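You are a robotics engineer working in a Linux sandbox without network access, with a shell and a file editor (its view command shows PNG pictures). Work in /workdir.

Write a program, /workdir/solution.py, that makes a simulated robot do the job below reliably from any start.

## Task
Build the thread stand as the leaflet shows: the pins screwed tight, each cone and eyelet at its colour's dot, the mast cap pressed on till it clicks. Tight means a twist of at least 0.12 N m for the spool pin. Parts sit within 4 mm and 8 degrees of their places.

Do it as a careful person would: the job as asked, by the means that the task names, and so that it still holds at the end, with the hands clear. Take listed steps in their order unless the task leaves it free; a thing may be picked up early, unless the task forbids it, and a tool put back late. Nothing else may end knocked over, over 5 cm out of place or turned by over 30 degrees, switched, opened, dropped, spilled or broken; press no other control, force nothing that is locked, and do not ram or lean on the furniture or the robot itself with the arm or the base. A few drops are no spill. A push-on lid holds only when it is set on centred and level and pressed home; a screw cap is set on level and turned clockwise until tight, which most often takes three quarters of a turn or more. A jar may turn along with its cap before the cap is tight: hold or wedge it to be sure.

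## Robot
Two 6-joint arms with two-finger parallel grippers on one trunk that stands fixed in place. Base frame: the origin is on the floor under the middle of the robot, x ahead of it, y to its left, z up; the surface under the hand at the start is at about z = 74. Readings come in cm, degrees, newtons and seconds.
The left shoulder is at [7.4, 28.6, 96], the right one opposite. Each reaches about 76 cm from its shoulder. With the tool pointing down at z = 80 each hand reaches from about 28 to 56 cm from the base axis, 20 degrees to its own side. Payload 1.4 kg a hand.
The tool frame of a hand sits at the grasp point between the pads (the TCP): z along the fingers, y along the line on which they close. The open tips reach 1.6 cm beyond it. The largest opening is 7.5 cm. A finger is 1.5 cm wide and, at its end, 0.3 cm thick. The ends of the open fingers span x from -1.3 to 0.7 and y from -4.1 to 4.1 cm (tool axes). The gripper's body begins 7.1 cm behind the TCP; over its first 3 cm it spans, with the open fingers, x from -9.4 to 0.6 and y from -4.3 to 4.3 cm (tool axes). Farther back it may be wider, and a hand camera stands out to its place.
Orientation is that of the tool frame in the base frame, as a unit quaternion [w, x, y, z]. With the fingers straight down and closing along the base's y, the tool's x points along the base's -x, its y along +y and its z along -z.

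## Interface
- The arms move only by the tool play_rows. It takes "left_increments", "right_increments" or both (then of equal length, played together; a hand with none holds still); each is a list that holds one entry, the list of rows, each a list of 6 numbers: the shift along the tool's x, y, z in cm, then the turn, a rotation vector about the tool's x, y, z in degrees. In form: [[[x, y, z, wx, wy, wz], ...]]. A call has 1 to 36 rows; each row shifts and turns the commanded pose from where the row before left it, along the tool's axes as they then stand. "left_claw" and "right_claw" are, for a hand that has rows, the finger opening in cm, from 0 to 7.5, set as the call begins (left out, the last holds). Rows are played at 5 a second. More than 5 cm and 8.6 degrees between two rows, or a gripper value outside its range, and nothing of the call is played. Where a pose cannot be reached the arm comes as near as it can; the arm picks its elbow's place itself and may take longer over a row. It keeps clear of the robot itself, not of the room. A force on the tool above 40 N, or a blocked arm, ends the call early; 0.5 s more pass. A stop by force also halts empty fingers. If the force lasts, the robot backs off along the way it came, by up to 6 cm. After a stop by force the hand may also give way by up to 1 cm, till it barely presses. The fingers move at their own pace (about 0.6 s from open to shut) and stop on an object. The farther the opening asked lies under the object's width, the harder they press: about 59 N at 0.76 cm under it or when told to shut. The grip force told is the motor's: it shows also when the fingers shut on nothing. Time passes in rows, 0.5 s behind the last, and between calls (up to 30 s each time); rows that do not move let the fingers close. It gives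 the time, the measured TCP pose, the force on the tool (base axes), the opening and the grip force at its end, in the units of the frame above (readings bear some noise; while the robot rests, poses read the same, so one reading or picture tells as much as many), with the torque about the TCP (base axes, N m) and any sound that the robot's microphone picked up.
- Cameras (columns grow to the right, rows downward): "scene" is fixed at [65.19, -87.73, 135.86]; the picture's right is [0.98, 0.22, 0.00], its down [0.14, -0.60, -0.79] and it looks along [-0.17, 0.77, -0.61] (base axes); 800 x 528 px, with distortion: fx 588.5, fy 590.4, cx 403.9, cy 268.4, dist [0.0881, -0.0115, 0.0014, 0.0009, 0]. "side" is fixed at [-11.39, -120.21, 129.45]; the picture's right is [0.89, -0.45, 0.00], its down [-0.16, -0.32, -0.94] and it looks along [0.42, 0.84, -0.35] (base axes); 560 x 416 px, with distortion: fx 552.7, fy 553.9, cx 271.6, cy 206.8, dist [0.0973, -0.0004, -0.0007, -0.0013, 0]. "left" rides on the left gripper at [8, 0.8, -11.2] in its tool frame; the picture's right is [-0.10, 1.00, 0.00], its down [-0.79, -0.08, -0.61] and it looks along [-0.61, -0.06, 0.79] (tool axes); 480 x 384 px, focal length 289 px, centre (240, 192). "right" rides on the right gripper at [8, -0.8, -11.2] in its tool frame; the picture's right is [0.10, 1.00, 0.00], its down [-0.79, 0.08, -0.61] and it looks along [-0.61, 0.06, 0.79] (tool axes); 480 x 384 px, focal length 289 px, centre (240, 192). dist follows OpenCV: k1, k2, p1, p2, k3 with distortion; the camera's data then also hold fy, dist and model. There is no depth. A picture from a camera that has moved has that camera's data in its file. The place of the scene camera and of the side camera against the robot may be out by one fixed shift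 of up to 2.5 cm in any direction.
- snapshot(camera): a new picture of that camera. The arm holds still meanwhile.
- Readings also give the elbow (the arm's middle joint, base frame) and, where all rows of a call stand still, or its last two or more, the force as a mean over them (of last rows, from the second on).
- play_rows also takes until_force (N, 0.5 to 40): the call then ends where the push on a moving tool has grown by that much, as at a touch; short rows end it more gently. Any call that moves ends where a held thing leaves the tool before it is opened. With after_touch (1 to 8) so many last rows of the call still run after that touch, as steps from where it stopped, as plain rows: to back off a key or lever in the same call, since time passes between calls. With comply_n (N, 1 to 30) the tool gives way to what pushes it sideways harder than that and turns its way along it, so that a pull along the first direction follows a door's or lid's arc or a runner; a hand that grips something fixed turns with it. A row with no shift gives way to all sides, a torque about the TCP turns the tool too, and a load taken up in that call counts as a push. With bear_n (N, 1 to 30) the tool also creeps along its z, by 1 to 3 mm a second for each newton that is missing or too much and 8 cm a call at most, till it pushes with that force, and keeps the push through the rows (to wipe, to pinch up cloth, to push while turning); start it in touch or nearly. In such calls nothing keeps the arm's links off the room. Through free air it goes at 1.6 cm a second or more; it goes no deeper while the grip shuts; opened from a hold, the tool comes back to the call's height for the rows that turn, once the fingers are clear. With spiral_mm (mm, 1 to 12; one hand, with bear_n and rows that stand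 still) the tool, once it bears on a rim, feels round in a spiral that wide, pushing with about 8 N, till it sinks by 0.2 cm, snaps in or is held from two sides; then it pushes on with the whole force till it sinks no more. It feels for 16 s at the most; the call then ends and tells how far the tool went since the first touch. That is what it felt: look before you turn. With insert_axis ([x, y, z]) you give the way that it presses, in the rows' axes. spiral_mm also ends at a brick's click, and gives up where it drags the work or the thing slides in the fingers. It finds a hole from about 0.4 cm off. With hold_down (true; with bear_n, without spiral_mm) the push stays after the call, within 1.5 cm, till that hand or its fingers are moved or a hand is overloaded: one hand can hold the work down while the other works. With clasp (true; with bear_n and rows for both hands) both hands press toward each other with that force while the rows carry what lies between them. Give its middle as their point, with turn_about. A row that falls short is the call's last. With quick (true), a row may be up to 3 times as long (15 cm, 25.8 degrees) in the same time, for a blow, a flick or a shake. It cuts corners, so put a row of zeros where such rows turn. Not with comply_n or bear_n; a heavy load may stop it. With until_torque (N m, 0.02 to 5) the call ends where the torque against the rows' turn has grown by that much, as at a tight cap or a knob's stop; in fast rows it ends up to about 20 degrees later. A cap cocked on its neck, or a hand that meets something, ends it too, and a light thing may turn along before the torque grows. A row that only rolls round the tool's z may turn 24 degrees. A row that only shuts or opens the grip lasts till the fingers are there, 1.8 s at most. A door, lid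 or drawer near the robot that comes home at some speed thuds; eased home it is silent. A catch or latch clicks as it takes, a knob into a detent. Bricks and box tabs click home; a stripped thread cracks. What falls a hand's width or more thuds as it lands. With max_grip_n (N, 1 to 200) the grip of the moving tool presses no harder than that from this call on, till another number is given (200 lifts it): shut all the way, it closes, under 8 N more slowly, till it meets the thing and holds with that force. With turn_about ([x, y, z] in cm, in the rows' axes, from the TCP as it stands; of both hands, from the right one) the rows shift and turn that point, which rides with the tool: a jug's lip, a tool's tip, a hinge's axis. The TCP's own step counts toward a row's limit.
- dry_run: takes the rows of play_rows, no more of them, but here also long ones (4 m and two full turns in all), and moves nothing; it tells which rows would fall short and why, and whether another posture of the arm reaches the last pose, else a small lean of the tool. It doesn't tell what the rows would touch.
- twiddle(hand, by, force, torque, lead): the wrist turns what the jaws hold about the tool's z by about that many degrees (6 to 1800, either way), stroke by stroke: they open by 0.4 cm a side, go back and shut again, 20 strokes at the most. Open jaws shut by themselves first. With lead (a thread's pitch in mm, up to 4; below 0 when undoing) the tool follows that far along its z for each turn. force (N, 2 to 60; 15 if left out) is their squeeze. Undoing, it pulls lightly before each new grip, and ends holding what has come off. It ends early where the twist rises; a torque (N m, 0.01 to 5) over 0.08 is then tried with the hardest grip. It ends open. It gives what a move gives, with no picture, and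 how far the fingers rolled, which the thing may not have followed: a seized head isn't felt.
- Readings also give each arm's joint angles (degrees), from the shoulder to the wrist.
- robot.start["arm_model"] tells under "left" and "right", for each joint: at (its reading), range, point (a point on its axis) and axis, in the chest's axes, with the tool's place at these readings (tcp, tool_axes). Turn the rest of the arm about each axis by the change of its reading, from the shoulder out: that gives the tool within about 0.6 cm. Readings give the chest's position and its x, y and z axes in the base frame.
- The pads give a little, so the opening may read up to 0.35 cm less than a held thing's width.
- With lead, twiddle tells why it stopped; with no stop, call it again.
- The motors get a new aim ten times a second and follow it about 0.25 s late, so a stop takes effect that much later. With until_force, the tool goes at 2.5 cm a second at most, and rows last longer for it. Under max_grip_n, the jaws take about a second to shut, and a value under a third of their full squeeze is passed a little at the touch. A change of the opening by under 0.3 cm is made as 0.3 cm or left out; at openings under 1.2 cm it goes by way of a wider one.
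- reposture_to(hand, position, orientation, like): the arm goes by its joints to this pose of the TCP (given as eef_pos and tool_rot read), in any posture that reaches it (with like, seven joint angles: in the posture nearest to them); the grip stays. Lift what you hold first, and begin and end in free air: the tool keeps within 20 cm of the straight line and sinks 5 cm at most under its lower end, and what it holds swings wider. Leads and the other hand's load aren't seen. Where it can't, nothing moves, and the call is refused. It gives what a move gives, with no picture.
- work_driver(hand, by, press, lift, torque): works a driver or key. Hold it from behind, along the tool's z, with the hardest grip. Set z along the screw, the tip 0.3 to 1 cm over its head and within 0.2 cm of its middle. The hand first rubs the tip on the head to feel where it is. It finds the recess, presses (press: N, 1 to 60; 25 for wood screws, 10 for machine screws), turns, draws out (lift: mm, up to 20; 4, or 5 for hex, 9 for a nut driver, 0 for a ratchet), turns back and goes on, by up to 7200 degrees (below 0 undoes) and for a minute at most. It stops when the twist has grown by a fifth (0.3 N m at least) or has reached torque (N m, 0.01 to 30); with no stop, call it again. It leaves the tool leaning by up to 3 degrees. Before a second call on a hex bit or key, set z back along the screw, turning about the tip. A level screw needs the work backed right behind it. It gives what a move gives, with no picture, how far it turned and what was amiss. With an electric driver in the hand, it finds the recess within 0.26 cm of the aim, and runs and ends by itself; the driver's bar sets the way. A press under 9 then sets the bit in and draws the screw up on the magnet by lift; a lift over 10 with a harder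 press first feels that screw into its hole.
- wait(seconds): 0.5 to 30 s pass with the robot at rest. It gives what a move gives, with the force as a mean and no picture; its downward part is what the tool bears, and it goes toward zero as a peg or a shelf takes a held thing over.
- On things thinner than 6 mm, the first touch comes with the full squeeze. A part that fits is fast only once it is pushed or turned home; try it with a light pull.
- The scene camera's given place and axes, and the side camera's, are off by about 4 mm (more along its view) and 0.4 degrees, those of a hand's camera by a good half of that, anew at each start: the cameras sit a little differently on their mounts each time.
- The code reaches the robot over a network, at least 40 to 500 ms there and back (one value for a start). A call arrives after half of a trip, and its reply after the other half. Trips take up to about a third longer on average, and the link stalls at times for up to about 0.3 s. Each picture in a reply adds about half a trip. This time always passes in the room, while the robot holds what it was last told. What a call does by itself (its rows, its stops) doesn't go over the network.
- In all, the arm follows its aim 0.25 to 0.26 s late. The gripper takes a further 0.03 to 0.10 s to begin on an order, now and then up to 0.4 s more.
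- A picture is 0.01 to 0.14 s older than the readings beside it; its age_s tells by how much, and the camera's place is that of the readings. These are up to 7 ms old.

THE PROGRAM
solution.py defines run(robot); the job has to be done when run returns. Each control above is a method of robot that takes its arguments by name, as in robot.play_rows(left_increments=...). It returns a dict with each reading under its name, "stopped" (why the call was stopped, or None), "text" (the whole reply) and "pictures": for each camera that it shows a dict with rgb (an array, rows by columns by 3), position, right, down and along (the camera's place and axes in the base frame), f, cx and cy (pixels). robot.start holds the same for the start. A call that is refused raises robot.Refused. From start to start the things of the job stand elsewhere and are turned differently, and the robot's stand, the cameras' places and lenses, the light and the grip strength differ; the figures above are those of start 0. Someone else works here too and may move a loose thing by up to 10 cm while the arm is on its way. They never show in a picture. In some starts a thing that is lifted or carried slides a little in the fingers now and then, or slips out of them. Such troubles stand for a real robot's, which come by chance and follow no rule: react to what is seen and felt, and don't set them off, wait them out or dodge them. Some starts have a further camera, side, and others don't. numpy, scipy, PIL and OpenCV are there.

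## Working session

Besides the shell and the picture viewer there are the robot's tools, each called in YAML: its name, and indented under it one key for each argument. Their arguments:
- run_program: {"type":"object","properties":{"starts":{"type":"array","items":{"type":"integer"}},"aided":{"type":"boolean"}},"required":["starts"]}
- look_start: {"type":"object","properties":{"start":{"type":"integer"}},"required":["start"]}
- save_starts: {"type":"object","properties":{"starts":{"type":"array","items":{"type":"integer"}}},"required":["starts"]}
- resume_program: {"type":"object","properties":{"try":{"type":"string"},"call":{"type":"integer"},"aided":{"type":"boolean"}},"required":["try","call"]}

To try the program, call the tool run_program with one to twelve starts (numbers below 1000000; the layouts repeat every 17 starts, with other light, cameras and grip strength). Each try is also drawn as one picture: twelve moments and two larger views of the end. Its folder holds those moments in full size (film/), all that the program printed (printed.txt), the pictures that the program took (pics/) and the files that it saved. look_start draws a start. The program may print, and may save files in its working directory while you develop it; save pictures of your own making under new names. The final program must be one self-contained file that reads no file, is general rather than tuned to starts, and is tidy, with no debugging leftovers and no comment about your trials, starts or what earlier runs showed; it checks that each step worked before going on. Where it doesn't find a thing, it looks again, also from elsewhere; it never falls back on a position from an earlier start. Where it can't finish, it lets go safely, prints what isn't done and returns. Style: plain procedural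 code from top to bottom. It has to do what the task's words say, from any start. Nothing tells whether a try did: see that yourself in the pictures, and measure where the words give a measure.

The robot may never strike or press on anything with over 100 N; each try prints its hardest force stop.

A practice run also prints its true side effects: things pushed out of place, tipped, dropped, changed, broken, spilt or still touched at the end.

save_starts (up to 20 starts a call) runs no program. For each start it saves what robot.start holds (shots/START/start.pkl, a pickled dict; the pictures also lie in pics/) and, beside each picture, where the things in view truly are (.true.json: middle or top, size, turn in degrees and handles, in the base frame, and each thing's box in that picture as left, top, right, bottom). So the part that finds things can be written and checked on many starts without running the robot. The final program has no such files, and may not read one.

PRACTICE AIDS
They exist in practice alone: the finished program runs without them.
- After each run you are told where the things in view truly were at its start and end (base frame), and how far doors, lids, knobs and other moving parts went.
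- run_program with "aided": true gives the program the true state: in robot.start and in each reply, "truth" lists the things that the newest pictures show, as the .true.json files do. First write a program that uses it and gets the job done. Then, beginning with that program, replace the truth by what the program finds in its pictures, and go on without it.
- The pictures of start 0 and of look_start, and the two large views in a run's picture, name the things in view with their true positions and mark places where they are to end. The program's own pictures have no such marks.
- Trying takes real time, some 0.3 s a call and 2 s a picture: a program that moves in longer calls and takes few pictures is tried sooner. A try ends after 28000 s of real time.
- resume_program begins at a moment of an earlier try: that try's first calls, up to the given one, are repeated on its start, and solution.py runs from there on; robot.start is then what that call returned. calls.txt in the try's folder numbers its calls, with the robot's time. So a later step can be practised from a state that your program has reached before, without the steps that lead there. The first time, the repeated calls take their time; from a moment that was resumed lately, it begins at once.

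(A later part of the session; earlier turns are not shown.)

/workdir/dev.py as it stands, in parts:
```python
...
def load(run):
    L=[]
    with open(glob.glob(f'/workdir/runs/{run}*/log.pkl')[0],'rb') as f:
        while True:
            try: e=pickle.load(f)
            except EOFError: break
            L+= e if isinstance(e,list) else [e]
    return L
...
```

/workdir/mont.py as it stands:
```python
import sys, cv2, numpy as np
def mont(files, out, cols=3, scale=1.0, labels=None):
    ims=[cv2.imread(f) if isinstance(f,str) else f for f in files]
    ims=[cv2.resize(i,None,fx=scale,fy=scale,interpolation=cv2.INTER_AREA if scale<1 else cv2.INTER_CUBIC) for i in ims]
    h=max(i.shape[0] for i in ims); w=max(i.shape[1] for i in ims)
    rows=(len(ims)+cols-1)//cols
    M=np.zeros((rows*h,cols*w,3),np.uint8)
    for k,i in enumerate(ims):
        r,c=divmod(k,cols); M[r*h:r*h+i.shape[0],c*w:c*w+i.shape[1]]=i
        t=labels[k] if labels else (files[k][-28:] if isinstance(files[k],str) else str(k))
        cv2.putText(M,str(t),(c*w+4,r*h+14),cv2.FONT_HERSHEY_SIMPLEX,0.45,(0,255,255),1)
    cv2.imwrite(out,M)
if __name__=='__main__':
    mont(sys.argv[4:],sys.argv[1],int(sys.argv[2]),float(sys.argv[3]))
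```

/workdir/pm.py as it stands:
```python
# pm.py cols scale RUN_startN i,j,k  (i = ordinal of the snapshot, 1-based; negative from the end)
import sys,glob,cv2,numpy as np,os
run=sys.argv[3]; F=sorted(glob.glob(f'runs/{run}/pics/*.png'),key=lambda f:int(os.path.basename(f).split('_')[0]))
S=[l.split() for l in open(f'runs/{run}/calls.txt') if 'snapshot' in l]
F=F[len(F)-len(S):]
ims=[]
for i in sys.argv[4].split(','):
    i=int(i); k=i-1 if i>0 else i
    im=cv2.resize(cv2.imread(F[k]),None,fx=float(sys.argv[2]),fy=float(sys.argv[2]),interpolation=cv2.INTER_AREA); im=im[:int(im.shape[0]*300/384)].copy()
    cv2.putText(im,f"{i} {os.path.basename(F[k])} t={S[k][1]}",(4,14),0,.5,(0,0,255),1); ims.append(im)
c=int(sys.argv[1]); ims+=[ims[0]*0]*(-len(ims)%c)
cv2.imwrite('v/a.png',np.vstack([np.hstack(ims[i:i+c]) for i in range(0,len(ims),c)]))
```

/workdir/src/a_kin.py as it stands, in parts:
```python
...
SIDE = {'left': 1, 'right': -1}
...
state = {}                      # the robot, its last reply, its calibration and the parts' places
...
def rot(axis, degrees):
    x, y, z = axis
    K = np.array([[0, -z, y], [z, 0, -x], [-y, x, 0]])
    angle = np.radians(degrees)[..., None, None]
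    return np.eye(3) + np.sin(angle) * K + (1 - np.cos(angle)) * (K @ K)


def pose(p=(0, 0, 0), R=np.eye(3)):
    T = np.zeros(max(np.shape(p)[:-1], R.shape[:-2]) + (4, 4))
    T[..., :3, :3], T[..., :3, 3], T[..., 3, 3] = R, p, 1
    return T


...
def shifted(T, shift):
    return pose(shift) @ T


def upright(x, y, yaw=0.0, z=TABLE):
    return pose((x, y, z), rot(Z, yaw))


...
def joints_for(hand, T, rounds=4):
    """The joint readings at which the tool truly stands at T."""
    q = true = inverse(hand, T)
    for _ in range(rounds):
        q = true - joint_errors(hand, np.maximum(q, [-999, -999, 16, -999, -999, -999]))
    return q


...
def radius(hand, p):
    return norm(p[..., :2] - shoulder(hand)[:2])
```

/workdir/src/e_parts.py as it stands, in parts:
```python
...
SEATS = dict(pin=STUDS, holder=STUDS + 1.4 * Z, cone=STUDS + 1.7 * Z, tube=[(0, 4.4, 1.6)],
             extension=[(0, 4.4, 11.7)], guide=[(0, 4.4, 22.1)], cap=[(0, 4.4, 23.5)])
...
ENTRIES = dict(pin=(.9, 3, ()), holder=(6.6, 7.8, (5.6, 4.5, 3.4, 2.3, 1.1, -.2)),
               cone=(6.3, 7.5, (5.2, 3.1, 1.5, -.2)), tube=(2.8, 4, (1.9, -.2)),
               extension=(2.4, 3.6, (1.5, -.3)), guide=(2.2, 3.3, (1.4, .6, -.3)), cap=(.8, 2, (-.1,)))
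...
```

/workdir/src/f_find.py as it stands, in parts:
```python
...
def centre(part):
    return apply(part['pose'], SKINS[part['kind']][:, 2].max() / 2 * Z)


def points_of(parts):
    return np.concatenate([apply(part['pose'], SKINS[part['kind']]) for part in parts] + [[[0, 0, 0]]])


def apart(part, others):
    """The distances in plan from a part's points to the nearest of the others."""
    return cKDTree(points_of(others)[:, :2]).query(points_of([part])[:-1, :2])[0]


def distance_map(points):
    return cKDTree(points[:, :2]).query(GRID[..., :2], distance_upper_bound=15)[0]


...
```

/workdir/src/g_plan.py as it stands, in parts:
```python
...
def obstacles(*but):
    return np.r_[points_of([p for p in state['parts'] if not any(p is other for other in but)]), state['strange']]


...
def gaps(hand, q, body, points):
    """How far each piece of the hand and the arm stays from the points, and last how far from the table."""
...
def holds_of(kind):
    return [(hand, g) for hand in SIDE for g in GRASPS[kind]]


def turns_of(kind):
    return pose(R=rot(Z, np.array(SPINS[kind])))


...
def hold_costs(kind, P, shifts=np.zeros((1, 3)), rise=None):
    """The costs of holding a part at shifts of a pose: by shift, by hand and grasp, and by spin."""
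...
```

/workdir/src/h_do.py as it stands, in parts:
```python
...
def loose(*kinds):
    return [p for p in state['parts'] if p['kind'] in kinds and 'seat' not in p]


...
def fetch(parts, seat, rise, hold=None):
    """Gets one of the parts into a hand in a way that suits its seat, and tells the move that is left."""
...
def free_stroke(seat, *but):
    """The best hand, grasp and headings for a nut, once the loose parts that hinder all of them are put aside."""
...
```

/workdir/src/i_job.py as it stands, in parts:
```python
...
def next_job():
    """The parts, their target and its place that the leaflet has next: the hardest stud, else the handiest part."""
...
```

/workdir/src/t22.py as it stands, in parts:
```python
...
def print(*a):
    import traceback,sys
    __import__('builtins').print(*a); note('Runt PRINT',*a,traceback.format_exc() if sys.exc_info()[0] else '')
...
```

```bash
cd /workdir && grep snapshot runs/057_start166/calls.txt | awk '{print NR":"$1":"$2}' | awk -F: '$3>1150' | tr '\n' ' ' | head -c 2000; echo; ls runs/*/s*.pkl | sed 's/runs\///' | awk -F'[_/]' '{s=substr($2,6); print s%17, $1"_"$2}' | sort -n | uniq | awk '{a[$1]=a[$1]" "$2} END{for(k in a) print k":"a[k]}' | sort -n | cut -c1-200; cat q24.py | head -40; sed -n '/^def rests_of/,/^def /p' src/[a-i]_*.py; cat src/x_dev.py
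```

```text
64:694:1312.6 65:697:1322.0 66:704:1334.6 67:718:1353.0 68:720:1357.6 69:727:1369.2 70:743:1389.8 71:746:1402.8 72:749:1407.3 73:751:1410.6 74:754:1425.4 75:763:1440.0 76:779:1461.2 77:782:1473.6 78:784:1476.9 79:786:1486.2 80:788:1488.7 81:795:1499.0 82:802:1517.9 83:811:1529.9 84:819:1542.6 85:821:1545.5 86:829:1560.9 87:838:1581.3 88:841:1585.1 89:844:1597.3 90:847:1609.8 91:849:1613.1 92:852:1624.8 93:854:1628.0 94:857:1640.4 95:860:1652.8 96:862:1656.1 
0: 032_start17 038_start51 048_start102 053_start119 056_start153
1: 033_start35 038_start52 048_start103 053_start120
2: 034_start36 038_start53 048_start104 053_start121
3: 033_start37 038_start54 048_start105 053_start122 055_start139
4: 034_start38 038_start55 048_start106 053_start123 054_start123 056_start140
5: 034_start39 038_start56 048_start107 050_start107 053_start124 056_start141
6: 034_start40 038_start57 048_start108 049_start108 053_start125 056_start142
7: 034_start41 038_start58 044_start58 055_start126
8: 034_start42 046_start76 055_start127 056_start144
9: 025_start26 036_start43 046_start77 055_start128
10: 026_start27 036_start44 037_start44 046_start78 055_start129
11: 026_start28 036_start45 046_start79 055_start130
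12: 026_start29 036_start46 046_start80 055_start131
13: 026_start30 036_start47 046_start81 055_start132
14: 026_start31 036_start48 046_start82 056_start133
15: 008_start15 011_start15 012_start15 013_start15 016_start15 019_start15 026_start32 027_start32 029_start32 030_start32 031_start32 036_start49 046_start83 056_start134
16: 026_start33 036_start50 048_start101 053_start118 056_start152
from dev import *
import dev,os
dev.note=lambda *a:None
NAME=dict(pin='spool pin',holder='cone holder',cone='thread cone',tube='mast tube',extension='mast extension',guide='thread guide',cap='mast cap',base='thread stand base')
UNDER=dict(pin=None, holder='pin', cone='pin', tube=None, extension='tube', guide='extension',cap='extension')
def cases(pat='03[34]'):
    out=[]
    for d in sorted(glob.glob(f'runs/{pat}_*')):
        try: L=load(os.path.basename(d))
        except Exception: continue
        for i,e in enumerate(L):
            if e['tag']=='look_in_hand' and e['truth']: out.append((os.path.basename(d),i,e))
    return out
def prep(e):
    v=view_of(e); state['parts']=[dict(p) for p in e['parts']]; state['base']=state['parts'][0]
    part=[p for p in state['parts'] if 'held' in p][0]
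    return v,part
def tr(e,kind,p):
    L=[t for t in e['truth'] if t['name']==NAME[kind]]
    return min(L,key=lambda t:norm(np.array(t['centre'])-p)) if L else None
if __name__=='__main__':
    C=cases(); pickle.dump(C,open('v/inhand.pkl','wb')); print(len(C))
def rests_of(kind, ways):
    """The poses in which a part may rest, for the likeliest so many ways of lying."""
    return [resting(kind, tilt, yaw) for tilt in TILTS[kind][:ways]
            for yaw in (ROUND if tilt % 180 or SPINS[kind] != ROUND else [0])]


def centre(part):
import pickle, time, os, glob
np.set_printoptions(precision=2,suppress=True,linewidth=200)
TAG=['']; T0=time.time(); NOTES=open('notes.txt','a',buffering=1)
def fmt(a): return f'{a:.2f}' if isinstance(a,(float,np.floating)) else str(a)
def note(*a): NOTES.write(' '.join(map(fmt,a))+'\n')
_command=command
def command(name,**kw):
    r=_command(name,**kw)
    if 'truth' in r: state['truth']=r['truth']
    e={k:str(v)[:110] for k,v in r.items() if not k.startswith(('hardest','stops so','left_','right_','chest','text','pictures','truth','time')) and 'joints allow' not in k and v is not None}
    if e: note('  !!',r['time'],e)
    return r
def look(hand,tag=None):
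    r=state['robot'].snapshot(camera=hand); p=r['pictures'][hand]
    if 'truth' in r: state['truth']=r['truth']
    import inspect
    e=dict(cam=hand,tag=tag or TAG[0] or inspect.stack()[1].function,pic=p,r={k:v for k,v in state['reply'].items() if k not in('text','pictures','truth')},truth=r.get('truth'),
           error={h:state['arm'][h]['error'].copy() for h in SIDE},mount=state['mount'],parts=[{k:v for k,v in p.items() if k!='grasp'} for p in state['parts']])
    with open('log.pkl','ab') as f: pickle.dump(e,f)
    state['n']=state.get('n',0)+1
    if e['tag'] not in('survey','calibrate','watch','measure_fingers'): note(f"   [{state['n']-1} {e['tag']} t={state['reply']['time']:.0f}]")
    if hand in SIDE: return make_view(hand,p,width(hand))
def save_state(name): pickle.dump({k:v for k,v in state.items() if k not in('robot','reply','lays','n','resumed')},open(f'{name}.pkl','wb'))
def load_state(robot,path):
    state.update(pickle.load(open(glob.glob(path)[0],'rb'))); state.update(robot=robot,reply=robot.start,lays={},clicked=False)
    state['told']={h:read_pose(h) for h in SIDE}
def start_no(): return int(os.getcwd().split('start')[-1])
def F(hand):
    r=state['reply']; return f"F={np.array(r[hand+'_wrist_force']).round().astype(int)} M={r[hand+'_wrist_torque']} w={width(hand)} g={r[hand+'_grasp_force']:.0f}"
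def truth_near(kind,p):
    L=[t for t in state.get('truth') or [] if t['name'].split()[-1]==kind]
    if L:
        t=min(L,key=lambda t:norm(np.array(t['centre'][:2])-p[:2])); return (np.array(t['centre'])-p).round(2),t['yaw'],t['tilt']
def report(part):
    t=state['reply']['time']; note('DONE',part['kind'],f't={t:.1f} real={time.time()-T0:.0f}',truth_near(part['kind'],centre(part))); save_state(f's{t:.1f}')
def guarded(fn):
    import traceback
    try: fn()
    except Exception: note(traceback.format_exc()); print(traceback.format_exc()[-400:])
def resume(robot):
    t=robot.start['time']; n=start_no()
    c=sorted(glob.glob(f'/workdir/runs/*_start{n}/s{t:.1f}.pkl'))
    mapped=len(c)==0 or len([p for p in pickle.load(open(c[-1],'rb'))['parts'] if 'seat' in p])<2 and n<34 and t<155
    load_state(robot,f'/workdir/v/s{n}.pkl' if mapped else c[-1]); state['base']=state['parts'][0]; return True
```

```bash
cd /workdir && python3 pm.py 3 1 057_start166 70,71,72,73,74,75,76,77,78; cat > q50.py <<'E'
from q30 import *
def states(run): return sorted(glob.glob(f'runs/{run}/s*.pkl'),key=lambda f:float(f.split('/s')[-1][:-4]))
def ld(f):
    st=pickle.load(open(f,'rb')); lays=state.get('lays',{}) if state.get('ldrun')==f.split('/')[1] else {}
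    state.update(st); state['base']=state['parts'][0]; state['lays']=lays; state['ldrun']=f.split('/')[1]
def summary(): return {k:sum(p['kind']==k and 'seat' in p for p in state['parts']) for k in SEATS}
if __name__=='__main__':
    for f in states('055_start132'):
        ld(f); print(f,summary(),[centre(p).round().tolist() for p in loose('holder')])
E
python3 q50.py | cut -c1-250
```

```text
runs/055_start132/s136.1.pkl {'pin': 0, 'holder': 0, 'cone': 0, 'tube': 0, 'extension': 0, 'guide': 0, 'cap': 0} [[67.0, -14.0, 76.0], [36.0, 37.0, 76.0], [52.0, 13.0, 76.0], [65.0, 17.0, 76.0]]
runs/055_start132/s421.1.pkl {'pin': 1, 'holder': 0, 'cone': 0, 'tube': 0, 'extension': 0, 'guide': 0, 'cap': 0} [[67.0, -14.0, 76.0], [36.0, 37.0, 76.0], [52.0, 13.0, 76.0], [65.0, 17.0, 76.0]]
runs/055_start132/s660.0.pkl {'pin': 2, 'holder': 0, 'cone': 0, 'tube': 0, 'extension': 0, 'guide': 0, 'cap': 0} [[67.0, -14.0, 76.0], [36.0, 37.0, 76.0], [52.0, 13.0, 76.0], [65.0, 17.0, 76.0]]
runs/055_start132/s905.0.pkl {'pin': 3, 'holder': 0, 'cone': 0, 'tube': 0, 'extension': 0, 'guide': 0, 'cap': 0} [[67.0, -14.0, 76.0], [36.0, 37.0, 76.0], [52.0, 13.0, 76.0], [65.0, 17.0, 76.0]]
runs/055_start132/s1196.9.pkl {'pin': 4, 'holder': 0, 'cone': 0, 'tube': 0, 'extension': 0, 'guide': 0, 'cap': 0} [[67.0, -14.0, 76.0], [36.0, 37.0, 76.0], [52.0, 13.0, 76.0], [65.0, 17.0, 76.0]]
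runs/055_start132/s1232.3.pkl {'pin': 4, 'holder': 1, 'cone': 0, 'tube': 0, 'extension': 0, 'guide': 0, 'cap': 0} [[67.0, -14.0, 76.0], [52.0, 13.0, 76.0], [65.0, 17.0, 76.0]]
runs/055_start132/s1264.3.pkl {'pin': 4, 'holder': 2, 'cone': 0, 'tube': 0, 'extension': 0, 'guide': 0, 'cap': 0} [[67.0, -14.0, 76.0], [65.0, 17.0, 76.0]]
runs/055_start132/s1304.0.pkl {'pin': 4, 'holder': 3, 'cone': 0, 'tube': 0, 'extension': 0, 'guide': 0, 'cap': 0} [[65.0, 17.0, 76.0]]
runs/055_start132/s1368.9.pkl {'pin': 4, 'holder': 3, 'cone': 0, 'tube': 0, 'extension': 0, 'guide': 0, 'cap': 0} [[58.0, 18.0, 76.0]]
runs/055_start132/s1426.0.pkl {'pin': 4, 'holder': 4, 'cone': 0, 'tube': 0, 'extension': 0, 'guide': 0, 'cap': 0} []
runs/055_start132/s1474.6.pkl {'pin': 4, 'holder': 4, 'cone': 1, 'tube': 0, 'extension': 0, 'guide': 0, 'cap': 0} []
runs/055_start132/s1524.9.pkl {'pin': 4, 'holder': 4, 'cone': 2, 'tube': 0, 'extension': 0, 'guide': 0, 'cap': 0} []
runs/055_start132/s1578.0.pkl {'pin': 4, 'holder': 4, 'cone': 3, 'tube': 0, 'extension': 0, 'guide': 0, 'cap': 0} []
runs/055_start132/s1628.2.pkl {'pin': 4, 'holder': 4, 'cone': 4, 'tube': 0, 'extension': 0, 'guide': 0, 'cap': 0} []
runs/055_start132/s1668.8.pkl {'pin': 4, 'holder': 4, 'cone': 4, 'tube': 1, 'extension': 0, 'guide': 0, 'cap': 0} []
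runs/055_start132/s1707.2.pkl {'pin': 4, 'holder': 4, 'cone': 4, 'tube': 1, 'extension': 1, 'guide': 0, 'cap': 0} []
runs/055_start132/s1766.0.pkl {'pin': 4, 'holder': 4, 'cone': 4, 'tube': 1, 'extension': 1, 'guide': 1, 'cap': 0} []
runs/055_start132/s1808.6.pkl {'pin': 4, 'holder': 4, 'cone': 4, 'tube': 1, 'extension': 1, 'guide': 1, 'cap': 1} []
```

View /workdir/v/a.png

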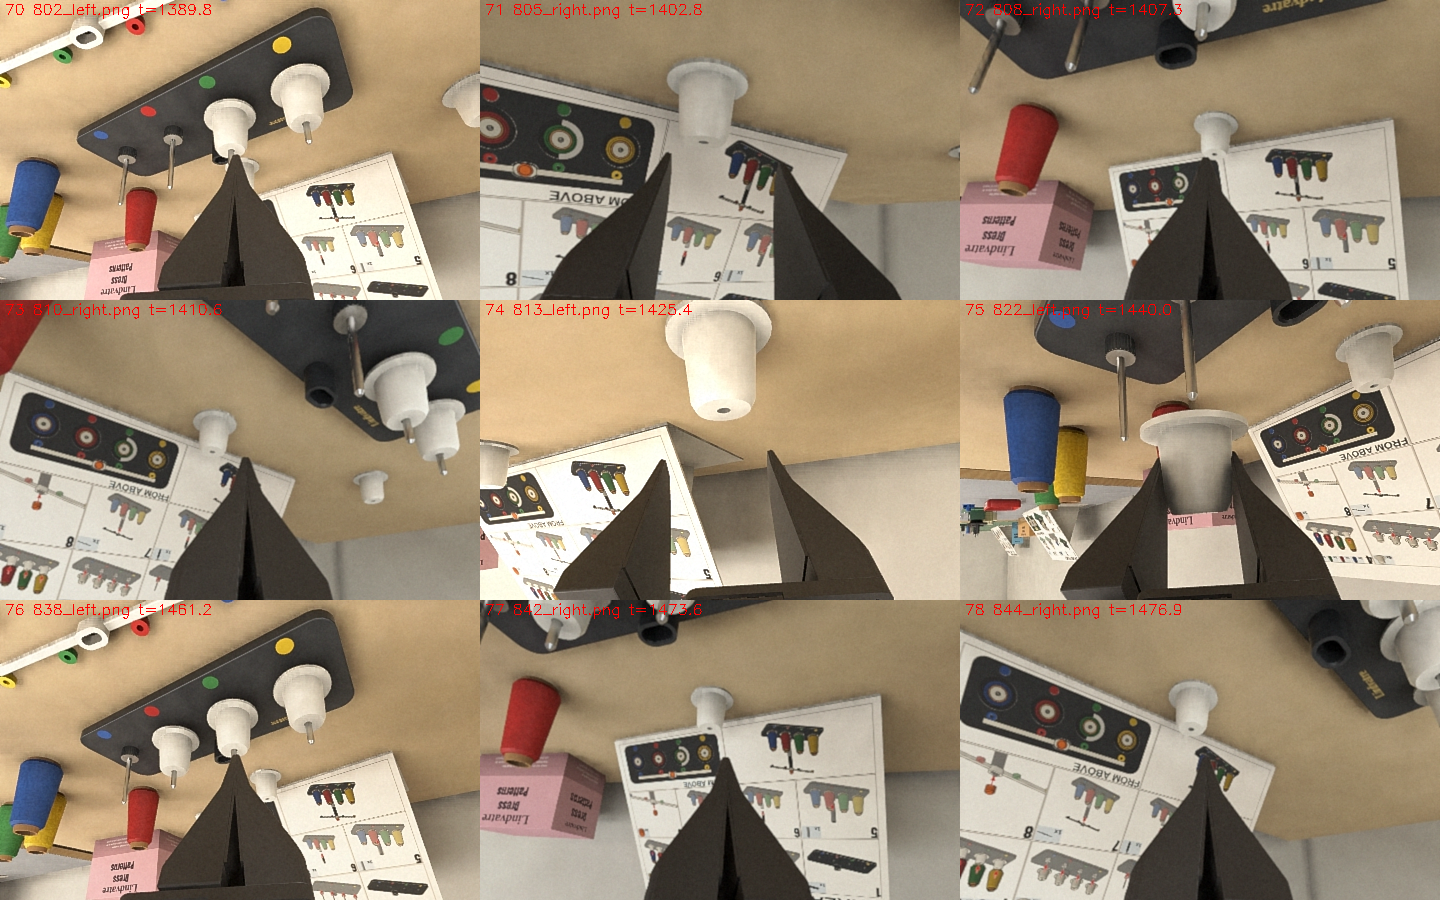

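```bash
cd /workdir && cat > q51.py <<'E'
from q50 import *
ld('runs/055_start132/s1304.0.pkl')
h=loose('holder')[0]; h['pose']=upright(72.3,-12.4,0)
parts,target,place=next_job(); print(place)
pts=obstacles(h); own=points_of([p for p in state['parts'] if p is not h])
C=hold_costs('holder',h['pose'])[0]
for k,(hand,g) in enumerate(holds_of('holder')):
    for s in np.flatnonzero(np.isfinite(C[k])):
        T=h['pose']@turns_of('holder')[s]@g['pose']; q=joints_for(hand,T)
        a,b=gaps(hand,q,g['body'],own),gaps(hand,q,g['body'],state['strange'])
        print(hand,round(np.degrees(np.arccos(-T[2,2]))),s*15,round(float(C[k,s]),1),'own',a.min().round(1),a.argmin(),'strange',b[:-1].min().round(1),b[:-1].argmin(),len(a))
E
python3 q51.py | head -70
```

```text
[12.  -0.8  3. ]
right 60 0 3.7 own -1.1 9 strange 3.3 3 16
right 60 15 3.5 own -0.8 9 strange 3.3 6 16
right 60 30 3.6 own -0.9 9 strange 2.5 6 16
right 60 45 4.3 own -0.4 9 strange 1.9 6 16
right 60 345 4.4 own -0.9 9 strange 2.5 3 16
right 60 0 12.6 own -0.9 9 strange 4.0 3 16
right 60 15 12.4 own -0.6 9 strange 3.8 6 16
right 60 30 12.6 own -0.6 9 strange 3.1 6 16
right 60 45 13.2 own -0.4 9 strange 2.3 6 16
right 60 345 13.2 own -0.6 9 strange 2.9 3 16
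```

```bash
cd /workdir && cat > q52.py <<'E'
import glob,re,numpy as np
n=0
for f in sorted(glob.glob('runs/0[345]*/notes.txt')):
    if f[5:8] not in('033','034','036','038','046','048','053','055','056'): continue
    n+=1; old=None; out=[]
    for l in open(f):
        if l.startswith('move ') or l.startswith('aside '):
            m=re.search(r'\[([^\]]*)\]',l); old=np.array(m.group(1).split(),float); took=False
        elif l.startswith('take'): took=True; tk=l
        elif l.startswith((' down','DROPPED','MISSING','DONE')): old=None
        elif l.startswith('spot') and old is not None and took:
            m=re.search(r'spot (\w+) \[\(\[([^\]]*)\], ([-\d.]+), ([\d.]+)',l)
            if m and float(m.group(4))>.27:
                p=np.array(m.group(2).split(','),float); d=(p-old)[:2]; out.append(f'{m.group(1)}@{old[:2].astype(int).tolist()}+{d.round().astype(int).tolist()}'); old=None
    print(f[5:-10],*out)
print(n)
E
python3 q52.py | cut -c1-200
```

```text
033_start35
033_start37
034_start36
034_start38 holder@[38, 39]+[8, -4]
034_start39 pin@[44, 26]+[0, 0] pin@[44, 26]+[2, -19] holder@[53, 25]+[1, -3]
034_start40
034_start41
034_start42 pin@[45, 3]+[9, -5]
036_start43
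036_start44 holder@[50, 25]+[1, -5]
036_start45 cap@[30, -14]+[7, 1]
036_start46 guide@[29, 0]+[5, -4]
036_start47
036_start48 holder@[39, 16]+[8, 2]
036_start49
036_start50
038_start51
038_start52
038_start53 holder@[49, 21]+[-1, -10]
038_start54
038_start55 holder@[54, 37]+[-5, 5]
038_start56
038_start57 holder@[58, 27]+[20, -2]
038_start58
046_start76 pin@[35, 18]+[-2, -5]
046_start77 pin@[55, -38]+[-13, 34] pin@[44, -32]+[-1, 5]
046_start78
046_start79
046_start80
046_start81
046_start82
046_start83
048_start101
048_start102
048_start103
048_start104
048_start105
048_start106
048_start107
048_start108
053_start118 holder@[50, 9]+[0, 6]
053_start119
053_start120
053_start121 guide@[35, -7]+[-1, 5]
053_start122
053_start123
053_start124 holder@[68, 42]+[-2, -5]
053_start125 guide@[47, 15]+[10, 0]
055_start126 pin@[30, -4]+[-3, 5]
055_start127 guide@[35, -12]+[-1, -11]
055_start128
055_start129
055_start130 holder@[29, 39]+[1, -7]
055_start131
055_start132
055_start139
056_start133 pin@[35, 5]+[-1, -2]
056_start134 holder@[62, -10]+[0, 9]
056_start140
056_start141 pin@[44, 18]+[6, 2]
056_start142
056_start144
056_start152 holder@[40, 35]+[0, -8]
056_start153
64
```

```bash
cd /workdir && cat dev.py | head -30; cat > q53.py <<'E'
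# Monte Carlo: someone moves the wanted part by 5-10 cm; is there still a plan?
from q50 import *
import copy
RUNS='053_start119 038_start52 038_start53 055_start139 038_start55 038_start56 053_start125 055_start126 055_start127 055_start128 055_start129 055_start130 055_start131 055_start132 046_start82 046_start83 036_start50'.split()
def virtual():
    def take(move): return True
    def set_down(move): move['part']['pose']=move['place']; state['log'].append('aside '+move['part']['kind'])
    dev.take=take; dev.set_down=set_down; dev.seek=lambda p:None
def cases(run,n,kinds):
    rng=np.random.default_rng(1); S=states(run)
    for f,f2 in zip(S,S[1:]):
        ld(f2); after=[i for i,p in enumerate(state['parts']) if 'seat' in p]; seats={i:state['parts'][i]['seat'] for i in after}
        ld(f); new=[i for i in after if i<len(state['parts']) and 'seat' not in state['parts'][i]]
        if len(new)!=1: continue
        i=new[0]; kind=state['parts'][i]['kind']
        if kind not in kinds: continue
        got=0
        for _ in range(60):
            ld(f); part=state['parts'][i]
            d=rot(Z,rng.uniform(0,360))[:,0]*rng.uniform(5,10)
            group=[p for p in state['parts'] if p.get('racked')] if part.get('racked') else [part]
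            for p in group: p['pose']=shifted(p['pose'],d)
            others=[p for p in state['parts'] if not any(p is g for g in group)]
            if min(apart(p,others).min() for p in group)<2 or state['table'][distance_map(points_of(group))<.6].mean()<.9: continue
            yield f,part,seats[i][:3,3],d
            got+=1
            if got==n: break
if __name__=='__main__':
    virtual()
    for run in RUNS[int(sys.argv[1])::2]:
        for f,part,place,d in cases(run,int(sys.argv[2]),sys.argv[3].split(',')):
            kind=part['kind']; state['log']=[]; t=time.time(); c=centre(part); seat=state['base']['pose']@pose(place)
            try:
                m=fetch([part],seat,ENTRIES[kind][1],free_stroke(seat)[:2] if kind=='pin' else None); r='ok'
            except RuntimeError as e: r='FAIL'
            print(r,f[5:],kind,c[:2].round(1),'r=%.0f'%min(radius(h,c) for h in SIDE),'base',state['base']['pose'][:2,3].round(),state['log'][:4],'%.1fs'%(time.time()-t),flush=True)
E
export OMP_NUM_THREADS=1 OPENBLAS_NUM_THREADS=1; (timeout 500 python3 q53.py 0 6 holder,cone,guide,cap > v/m0.txt 2>&1 & timeout 500 python3 q53.py 1 6 holder,cone,guide,cap > v/m1.txt 2>&1; wait); wc -l v/m0.txt v/m1.txt; cat v/m0.txt v/m1.txt | awk '{print $3,$1}' | sort | uniq -c; grep -h FAIL v/m0.txt v/m1.txt | cut -c1-110 | sort -k3,3 | head -70
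```

```text
import sys,pickle,glob
for f in sorted(glob.glob('/workdir/src/[a-w]_*.py')): exec(compile(open(f).read(),f,'exec'))
np.set_printoptions(precision=2,suppress=True,linewidth=160)
from mont import mont
from scipy.spatial import cKDTree
def load(run):
    L=[]
    with open(glob.glob(f'/workdir/runs/{run}*/log.pkl')[0],'rb') as f:
        while True:
            try: e=pickle.load(f)
            except EOFError: break
            L+= e if isinstance(e,list) else [e]
    return L
def setup(e):
    state.update(reply=e['r'],mount=e['mount']); state['arm']={h:arm_model(h,e['error'][h]) for h in SIDE}
def view_of(e,keep=False):
    if not keep: setup(e)
    return make_view(e['cam'],e['pic'],e['r'][e['cam']+'_width'])
def draw(view,items,s=3,crop=None,gamma=0.7,gap=4.):
    im=(255*(view['rgb'][:,:,::-1]/255.)**gamma).astype(np.uint8); im=cv2.resize(im,None,fx=s,fy=s,interpolation=cv2.INTER_CUBIC)
    for k,(shape,C) in enumerate(items):
        P,uv,n,K=marks(view,shape,C,gap=gap)
        for u in uv: cv2.circle(im,tuple(np.round((u+.5)*s*16-8).astype(int)),int(5+3*s),[(255,0,255),(0,255,0),(255,255,0)][k%3],-1,cv2.LINE_AA,4)
    if crop: im=im[int(crop[1]*s):int(crop[3]*s),int(crop[0]*s):int(crop[2]*s)]
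    return im
def around(view,C,p=(0,0,0),w=60,h=None):
    u=pixel(view,apply(C,p)); h=h or w; u=np.clip(u,[w,h],[480-w,384-h]); return (u[0]-w,u[1]-h,u[0]+w,u[1]+h)
def shapefit(fn,g0,views,reaches=(4,3,2,1.5),gs=0.3,ps=(1,1,1,3,3,3)):
    """views: list of (view,C). returns params and refined C's"""
    g0=np.array(g0,float); ng=len(g0); x=np.r_[g0,np.zeros(6*len(views))]
  454 v/m0.txt
  474 v/m1.txt
  928 total
     84 cap ok
      4 cone FAIL
    374 cone ok
     84 guide ok
      4 holder FAIL
    378 holder ok
FAIL 038_start56/s1577.7.pkl cone [ 76.5 -49.5] r=73 base [52. -5.] [] 0.3s
FAIL 038_start56/s1577.7.pkl cone [ 78.2 -41. ] r=73 base [52. -5.] [] 0.2s
FAIL 038_start56/s1577.7.pkl cone [ 78.7 -39.6] r=73 base [52. -5.] [] 0.3s
FAIL 055_start127/s1697.7.pkl cone [ 75.6 -51.7] r=73 base [ 54. -18.] [] 0.3s
FAIL 038_start56/s1423.9.pkl holder [65. -2.] r=65 base [52. -5.] ['aside cone', 'aside cone', 'aside cap'] 7.
FAIL 038_start56/s1423.9.pkl holder [72.1  1.4] r=72 base [52. -5.] ['aside cone', 'aside cone', 'aside cap'] 
FAIL 038_start56/s1423.9.pkl holder [72.1  1.9] r=72 base [52. -5.] ['aside cone', 'aside cone', 'aside cap'] 
FAIL 038_start56/s1423.9.pkl holder [73.9 -1.8] r=73 base [52. -5.] ['aside cone', 'aside cone', 'aside cap'] 
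```

```bash
cd /workdir && sed -n 895,925p runs/057_start160/calls.txt | tr '\n' ';'; echo; cat src/b_move.py; sed -n '/^def resting/,/^def /p' src/[a-i]_*.py; sed -n '/^def gripper/,/^def /p' src/[a-i]_*.py; grep -h -A6 "^take guide" runs/0{46,48,53,55,56}_*/notes.txt | grep -E "^ down|^ held|DROPPED" | cut -c1-110 | head -70
```

```text
895 1679.2 s snapshot;896 1682.3 s play_rows;897 1682.5 s snapshot;898 1692.1 s play_rows;899 1692.3 s snapshot;900 1694.4 s play_rows;901 1695.7 s play_rows;902 1697.4 s play_rows;903 1698.6 s play_rows;904 1700.0 s play_rows;905 1700.2 s snapshot;906 1701.6 s play_rows;907 1703.0 s play_rows;908 1704.1 s play_rows;909 1705.4 s play_rows;910 1706.7 s play_rows;911 1710.0 s play_rows;912 1710.1 s snapshot;913 1712.2 s play_rows;914 1713.0 s play_rows;915 1714.3 s play_rows;916 1716.0 s play_rows;917 1717.3 s play_rows;918 1720.3 s play_rows;919 1721.8 s play_rows;920 1723.5 s play_rows;921 1725.0 s play_rows;922 1726.5 s play_rows;923 1726.7 s snapshot;924 1729.1 s play_rows;925 1729.2 s snapshot;

# ---------------------------------------------------------------- moving

def command(name, **arguments):
    state['reply'] = getattr(state['robot'], name)(**arguments)
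    state['clicked'] |= any(sound in str(state['reply'].get('heard')) for sound in ('snap', 'click'))
    return state['reply']


def play(hand, path, claw=None, **options):
    """Leads the arm through joint readings, one a row, from where it was last told to be. Tells if it got through."""
    if claw is not None:
        options[hand + '_claw'] = float(np.clip(claw, 0, 7.5))
    poses = [state['told'][hand]] + [forward(hand, q) for q in path]
    rows = []
    for A, B in zip(poses, poses[1:]):
        pieces = 1 + int(max(norm(untwist(inv(A) @ B).reshape(2, 3)) / [4.9, 8.5]) / (3 if 'quick' in options else 1))
        step = untwist(inv(A) @ B) / pieces
        rows += [untwist(inv(twist(k * step)) @ twist((k + 1) * step)).tolist() for k in range(pieces)]
    state['told'][hand] = poses[-1]
    for i in range(0, len(rows), 36):
        if command('play_rows', **{hand + '_increments': [rows[i:i + 36]]}, **options)['stopped']:
            state['told'][hand] = read_pose(hand)
            return False
    return True


def told(hand):
    return true_tool(hand, inverse(hand, state['told'][hand]))


def loaded_joints(hand):
    """The joint readings of a hand that pushes, with the bending that the motors don't see."""
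    q = joints(hand)
    return q - [.3, .3, .35, .14, .14, .14] * (inverse(hand, state['told'][hand]) - q)


def height_over(hand, T):
    return (true_tool(hand, loaded_joints(hand)) - T)[2, 3]


def line(hand, A, B, step=3.0):
    d = untwist(inv(A) @ B)
    n = int(max(1, np.ceil(norm(d[:3]) / step), np.ceil(norm(d[3:]) / 6)))
    return [joints_for(hand, A @ twist(d * k / n)) for k in range(1, n + 1)]


def swing(hand, qa, qb, step=4.0):
    """A path that is straight in the joints."""
    poses = forward(hand, np.linspace(qa, qb, 21))
    rows = inv(poses[:-1]) @ poses[1:]
    turns = np.degrees(Rotation.from_matrix(rows[:, :3, :3]).magnitude())
    count = int(20 * max(norm(rows[:, :3, 3]).max() / step, turns.max() / 8)) + 1
    return list(np.linspace(qa, qb, count + 1)[1:])


def straight(hand, T, step=3.0, **options):
    return play(hand, line(hand, told(hand), T, step), **options)


def settle(hand, T, within=0.05):
    for _ in range(3):
        off = untwist(inv(here(hand)) @ T)
        if norm(off[:3]) < within and norm(off[3:]) < 0.5:
            break
        state['told'][hand] = read_pose(hand)
        straight(hand, T)


def grip(hand, opening):
    play(hand, [inverse(hand, state['told'][hand])] * 2, claw=opening)


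def squeeze(hand, force):
    play(hand, [inverse(hand, state['told'][hand])] * 2, claw=0, max_grip_n=force)

def resting(kind, tilt, yaw):
    """A part's pose on a surface through the origin, with its middle above the origin."""
    R = rot(Z, yaw) @ rot(X, tilt)
    corners = np.concatenate([np.r_[s['lo'], s['hi']] for s in SHAPES[kind]])
    T = pose(R=R) @ pose(-corners[:, 2].max() / 2 * Z)
    return shifted(T, -apply(T, corners)[:, 2].min() * Z)


def rests_of(kind, ways):
def gripper(opening):
    shape = [box(-9.4, .7, -4.4, 4.4, -10, -6.1, None)]
    for s in (1, -1):
        rings = [rectangle(back, .63, s * (opening / 2 + inner), s * (opening / 2 + outer), z)
                 for back, inner, outer, z in ((-9.4, .1, 2.4, -6.1), (-6.3, .1, 2.3, -4.9), (-3.1, -.03, .76, -1.5),
                                               (-.46, -.03, .23, 1.4))]
        shape += [prism(*rings[:2], None), prism(*rings[1:3], None), prism(*rings[2:], 'top')]
    return shape


COLOURS = ('yellow', 'green', 'red', 'blue')
STUDS = np.array([[x, -.8, 1.6] for x in (-12, -4, 4, 12)])
SOCKET = np.array([0, 4.4, 4.4])
BASE = ([solid(.39, 1.6, 2, a=14.4, b=4.13),
         solid(1.6, 4.4, 1.16, a=.48, at=SOCKET[:2], edges='top'),
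         solid(4.41, 4.41, .78, a=.48, at=SOCKET[:2])]
        + [solid(1.61, 1.61, .8, at=(x, -5)) for x in STUDS[:, 0]]
        + [solid(1.6, 2.42, .27, at=p[:2]) for p in STUDS])


def hidden(points, eye, planes, slack=0.03):
 down [ 0.01 -0.03  0.01] F=[-6  8  2] M=[-0.06, -0.02, 0.01] w=3.6 g=0
 held [-0.1   0.03  0.09  0.03  0.57  0.04] 0.91
 down [ 0.03 -0.03  0.03] F=[0 0 2] M=[-0.05, 0.05, 0.0] w=3.6 g=0
 held [-0.03  0.01 -0.02  0.27 -0.05  0.21] 0.92
 down [0.1  0.05 0.09] F=[0 0 4] M=[-0.06, 0.05, -0.03] w=4.56 g=0
 held [-0.1   0.01  0.12 -0.01 -0.25  0.36] 0.89
 down [ 0.03 -0.04 -0.03] F=[2 0 1] M=[-0.08, 0.07, 0.06] w=3.61 g=0
 held [-0.06 -0.02  0.04  0.4   0.49  0.03] 0.88
 down [ 0.12 -0.04  0.06] F=[ 0 -1  4] M=[-0.04, 0.04, -0.01] w=4.62 g=0
 held [-0.02 -0.01  0.16  0.38 -0.23  0.1 ] 0.88
 down [ 0.01 -0.05  0.22] F=[-2  3  1] M=[0.04, 0.03, 0.01] w=3.6 g=0
 held [-0.11  0.02 -0.07 -0.29  0.03  0.26] 0.89
 down [ 0.03 -0.06  0.1 ] F=[-2 -2  4] M=[-0.05, 0.09, -0.08] w=4.58 g=0
 held [-0.04  0.01  0.14 -0.17  0.13  0.06] 0.87
 down [-0.02 -0.01 -0.04] F=[-1  0  2] M=[0.05, 0.04, 0.03] w=3.59 g=0
 held [ 0.04  0.   -0.   -0.16  0.28 -0.13] 0.97
 down [ 0.03 -0.   -0.01] F=[0 0 2] M=[-0.02, 0.03, 0.02] w=3.59 g=0
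 held [-0.13  0.03 -0.01 -0.29 -0.27 -0.07] 0.82
 down [-0.03  0.06  0.08] F=[1 0 1] M=[-0.05, 0.05, 0.03] w=3.6 g=0
 held [-0.05  0.02 -0.03  0.14  0.22 -0.05] 0.91
 down [-0.18  0.11  0.24] F=[-1  1  2] M=[0.02, 0.03, 0.0] w=4.62 g=0
 held [-0.05  0.03 -0.    0.02 -0.51 -0.06] 0.92
 down [ 0.11  0.12 -0.01] F=[-1  1  1] M=[-0.01, 0.03, -0.02] w=3.61 g=0
 held [-0.16  0.02 -0.02 -0.21 -0.37  0.02] 0.88
 down [-0.05  0.06  0.14] F=[0 0 4] M=[0.02, 0.1, -0.01] w=4.64 g=0
 held [-0.01  0.01  0.08 -0.3  -0.48 -0.31] 0.94
 down [ 0.01 -0.08 -0.01] F=[0 1 1] M=[0.02, 0.03, -0.04] w=3.57 g=0
 held [-0.03 -0.01  0.02  0.3  -0.15  0.05] 0.82
 down [0.06 0.05 0.09] F=[0 1 3] M=[-0.02, 0.06, 0.01] w=4.64 g=0
 held [-0.05 -0.    0.11  0.07  0.27 -0.4 ] 0.88
 down [ 0.09 -0.14  0.08] F=[-4  5  1] M=[-0.03, 0.02, -0.01] w=3.6 g=0
 held [-0.04  0.02 -0.02  0.18 -0.02 -0.09] 0.90
 down [-0.02 -0.03  0.14] F=[0 0 1] M=[-0.02, 0.03, -0.03] w=3.6 g=0
 held [-0.07  0.02 -0.07  0.35  0.22 -0.1 ] 0.83
 down [-0.05 -0.11  0.12] F=[0 1 1] M=[-0.04, 0.08, 0.0] w=3.61 g=0
 held [ 0.03  0.   -0.07  0.09 -0.09  0.19] 0.94
 down [0.22 0.1  0.1 ] F=[-4 -2  6] M=[0.0, 0.15, 0.0] w=4.64 g=0
 held [ 0.01 -0.    0.05  0.2   0.03  0.03] 0.96
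 down [ 0.   -0.12  0.13] F=[0 1 2] M=[-0.05, 0.04, -0.04] w=3.6 g=0
 held [ 0.16  0.    0.11  0.09 -0.04  0.28] 0.79
 down [0.2  0.07 0.14] F=[-3  0  4] M=[-0.03, 0.07, -0.03] w=4.6 g=0
 held [-0.11  0.01  0.16  0.09  0.38  0.06] 0.82
 down [0.01 0.02 0.19] F=[ 1 -1  1] M=[-0.04, 0.06, 0.01] w=4.6 g=0
 held [ 0.13  0.01 -0.04 -0.13  0.21 -0.1 ] 0.86
 down [ 0.05  0.   -0.13] F=[-3 -1  2] M=[0.0, 0.02, 0.01] w=3.6 g=0
 held [-0.05  0.02 -0.08 -0.41 -0.37  0.31] 0.89
 down [ 0.06  0.09 -0.03] F=[0 1 2] M=[0.04, 0.01, 0.03] w=3.6 g=0
 held [ 0.16  0.01 -0.02 -0.29 -0.26 -0.03] 0.91
 down [0.07 0.11 0.05] F=[1 0 3] M=[-0.01, 0.09, -0.07] w=4.62 g=0
 held [ 0.12  0.02 -0.02  0.07  0.03 -0.04] 0.87
 down [ 0.11 -0.01  0.11] F=[-3 -1  3] M=[-0.03, 0.06, -0.02] w=4.58 g=0
 held [-0.05  0.02  0.1  -0.1  -0.05 -0.04] 0.90
 down [ 0.02  0.12 -0.02] F=[-3 -1  1] M=[0.02, 0.1, -0.02] w=3.59 g=0
 held [ 0.03  0.01 -0.03 -0.3   0.17 -0.01] 0.89
 down [-0.02 -0.04 -0.05] F=[ 5 -5 -1] M=[0.06, -0.02, -0.02] w=3.63 g=0
 held [-0.12  0.01  0.02  0.15  0.02 -0.16] 0.84
 down [0.06 0.04 0.09] F=[ 0 -1  1] M=[-0.03, 0.03, 0.02] w=3.6 g=0
 held [ 0.05 -0.    0.01  0.18  0.24 -0.05] 0.91
 down [ 0.02 -0.04  0.01] F=[1 0 2] M=[-0.01, 0.07, -0.04] w=3.6 g=0
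 held [ 0.01  0.01 -0.04  0.04  0.09  0.3 ] 0.91
 down [0.29 0.03 0.09] F=[-1  0  4] M=[-0.03, 0.03, -0.02] w=4.62 g=0
 held [-0.11  0.01  0.15  0.44 -0.39  0.22] 0.93
 down [ 0.01 -0.07  0.04] F=[0 0 2] M=[-0.04, 0.05, 0.0] w=3.6 g=0
 held [ 0.11  0.   -0.03  0.1  -0.19 -0.13] 0.95
 down [0.13 0.08 0.14] F=[-2 -1  4] M=[0.01, 0.07, -0.02] w=4.64 g=0
 held [-0.    0.01  0.03  0.18  0.02 -0.02] 0.94
 down [0.04 0.09 0.1 ] F=[0 0 2] M=[0.0, 0.01, -0.05] w=3.6 g=0
 held [ 0.03  0.02  0.02 -0.2  -0.12 -0.04] 0.91
 down [ 0.04 -0.09 -0.1 ] F=[1 1 1] M=[-0.05, 0.03, -0.01] w=3.6 g=0
 held [ 0.08  0.02  0.08  0.03 -0.04  0.3 ] 0.91
```

```bash
cd /workdir && for r in 034 036 038 046 048 053 055; do for d in runs/${r}_*; do echo -n "${d#runs/}:"; grep -E "^DROPPED" $d/notes.txt | sed -E 's/DROPPED (\w+) \[ *([-0-9.]+) +([-0-9.]+) +([-0-9.]+) *\].*/\1 \2 \3 \4/' | awk '{printf " %s(%.0f,%.0f,%.0f)",$1,$2,$3,$4-74}'; echo; done; done | grep -v ':$' | cut -c1-220; cat src/t23.py
```

```text
034_start36: holder(41,29,17)
034_start39: pin(40,0,4) pin(36,21,1) pin(33,24,1) pin(46,27,5) pin(55,12,1)
034_start41: pin(48,27,4) pin(24,12,14) cone(42,-45,4)
034_start42: pin(44,6,17)
036_start43: pin(44,13,7) holder(72,18,18) cone(54,-38,21)
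036_start44: cone(54,-24,16) cone(60,-43,17) extension(43,-38,20) guide(26,-9,21)
036_start45: pin(34,-1,4) pin(31,31,5) guide(25,-15,13) cap(45,-16,26)
036_start46: pin(44,9,15) pin(29,31,12) cone(43,-24,16) cone(58,-43,12) tube(34,-35,16) guide(33,-4,18)
036_start47: pin(51,-6,16)
036_start48: pin(35,1,12) holder(49,23,18) cone(55,-40,10)
036_start49: pin(39,-4,13) holder(49,27,16) cone(45,-38,14) tube(50,-13,20)
036_start50: pin(36,11,11) cone(45,9,20)
038_start51: pin(50,7,6) guide(44,10,-0)
038_start54: pin(40,25,5) pin(40,23,14) pin(44,-19,4)
038_start56: pin(43,10,6)
038_start58: pin(32,34,5) pin(48,27,4)
046_start79: pin(39,0,4)
046_start83: cone(58,-45,5)
048_start101: pin(31,22,5)
048_start105: pin(53,8,1) pin(53,8,1) pin(53,8,1) pin(53,7,1) pin(53,6,1) pin(52,7,1) pin(53,6,1) pin(52,7,1)
048_start107: holder(68,42,-0)
053_start121: cone(57,-46,14)
053_start122: pin(53,8,1) pin(55,7,1)
053_start124: cone(61,-38,10)
055_start127: pin(44,-9,4) pin(44,-9,4)
055_start131: pin(31,19,6) pin(39,4,4) cone(64,-27,12)
055_start132: pin(38,26,5)
_travel=travel; RNG=np.random.default_rng(start_no()); DROP=dict(pin=.12,holder=.3,cone=.35,tube=.4,extension=.4,guide=.3,cap=.5)
def travel(hand,T,part=None,claw=None):
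    if part and not part.get('injected') and RNG.random()<DROP[part['kind']] and state['busy']==hand:
        part['injected']=True; state['told'][hand]=read_pose(hand)
        path=route(hand,joints_for(hand,T),hand_body(width(hand),part),obstacles(part),True)
        play(hand,path[:max(1,int(len(path)*RNG.uniform(.1,.75)))]); note('INJECT',part['kind'])
        grip(hand,width(hand)+2.5); squeeze(hand,SQUEEZE[part['kind']]); return
    _travel(hand,T,part,claw)
```

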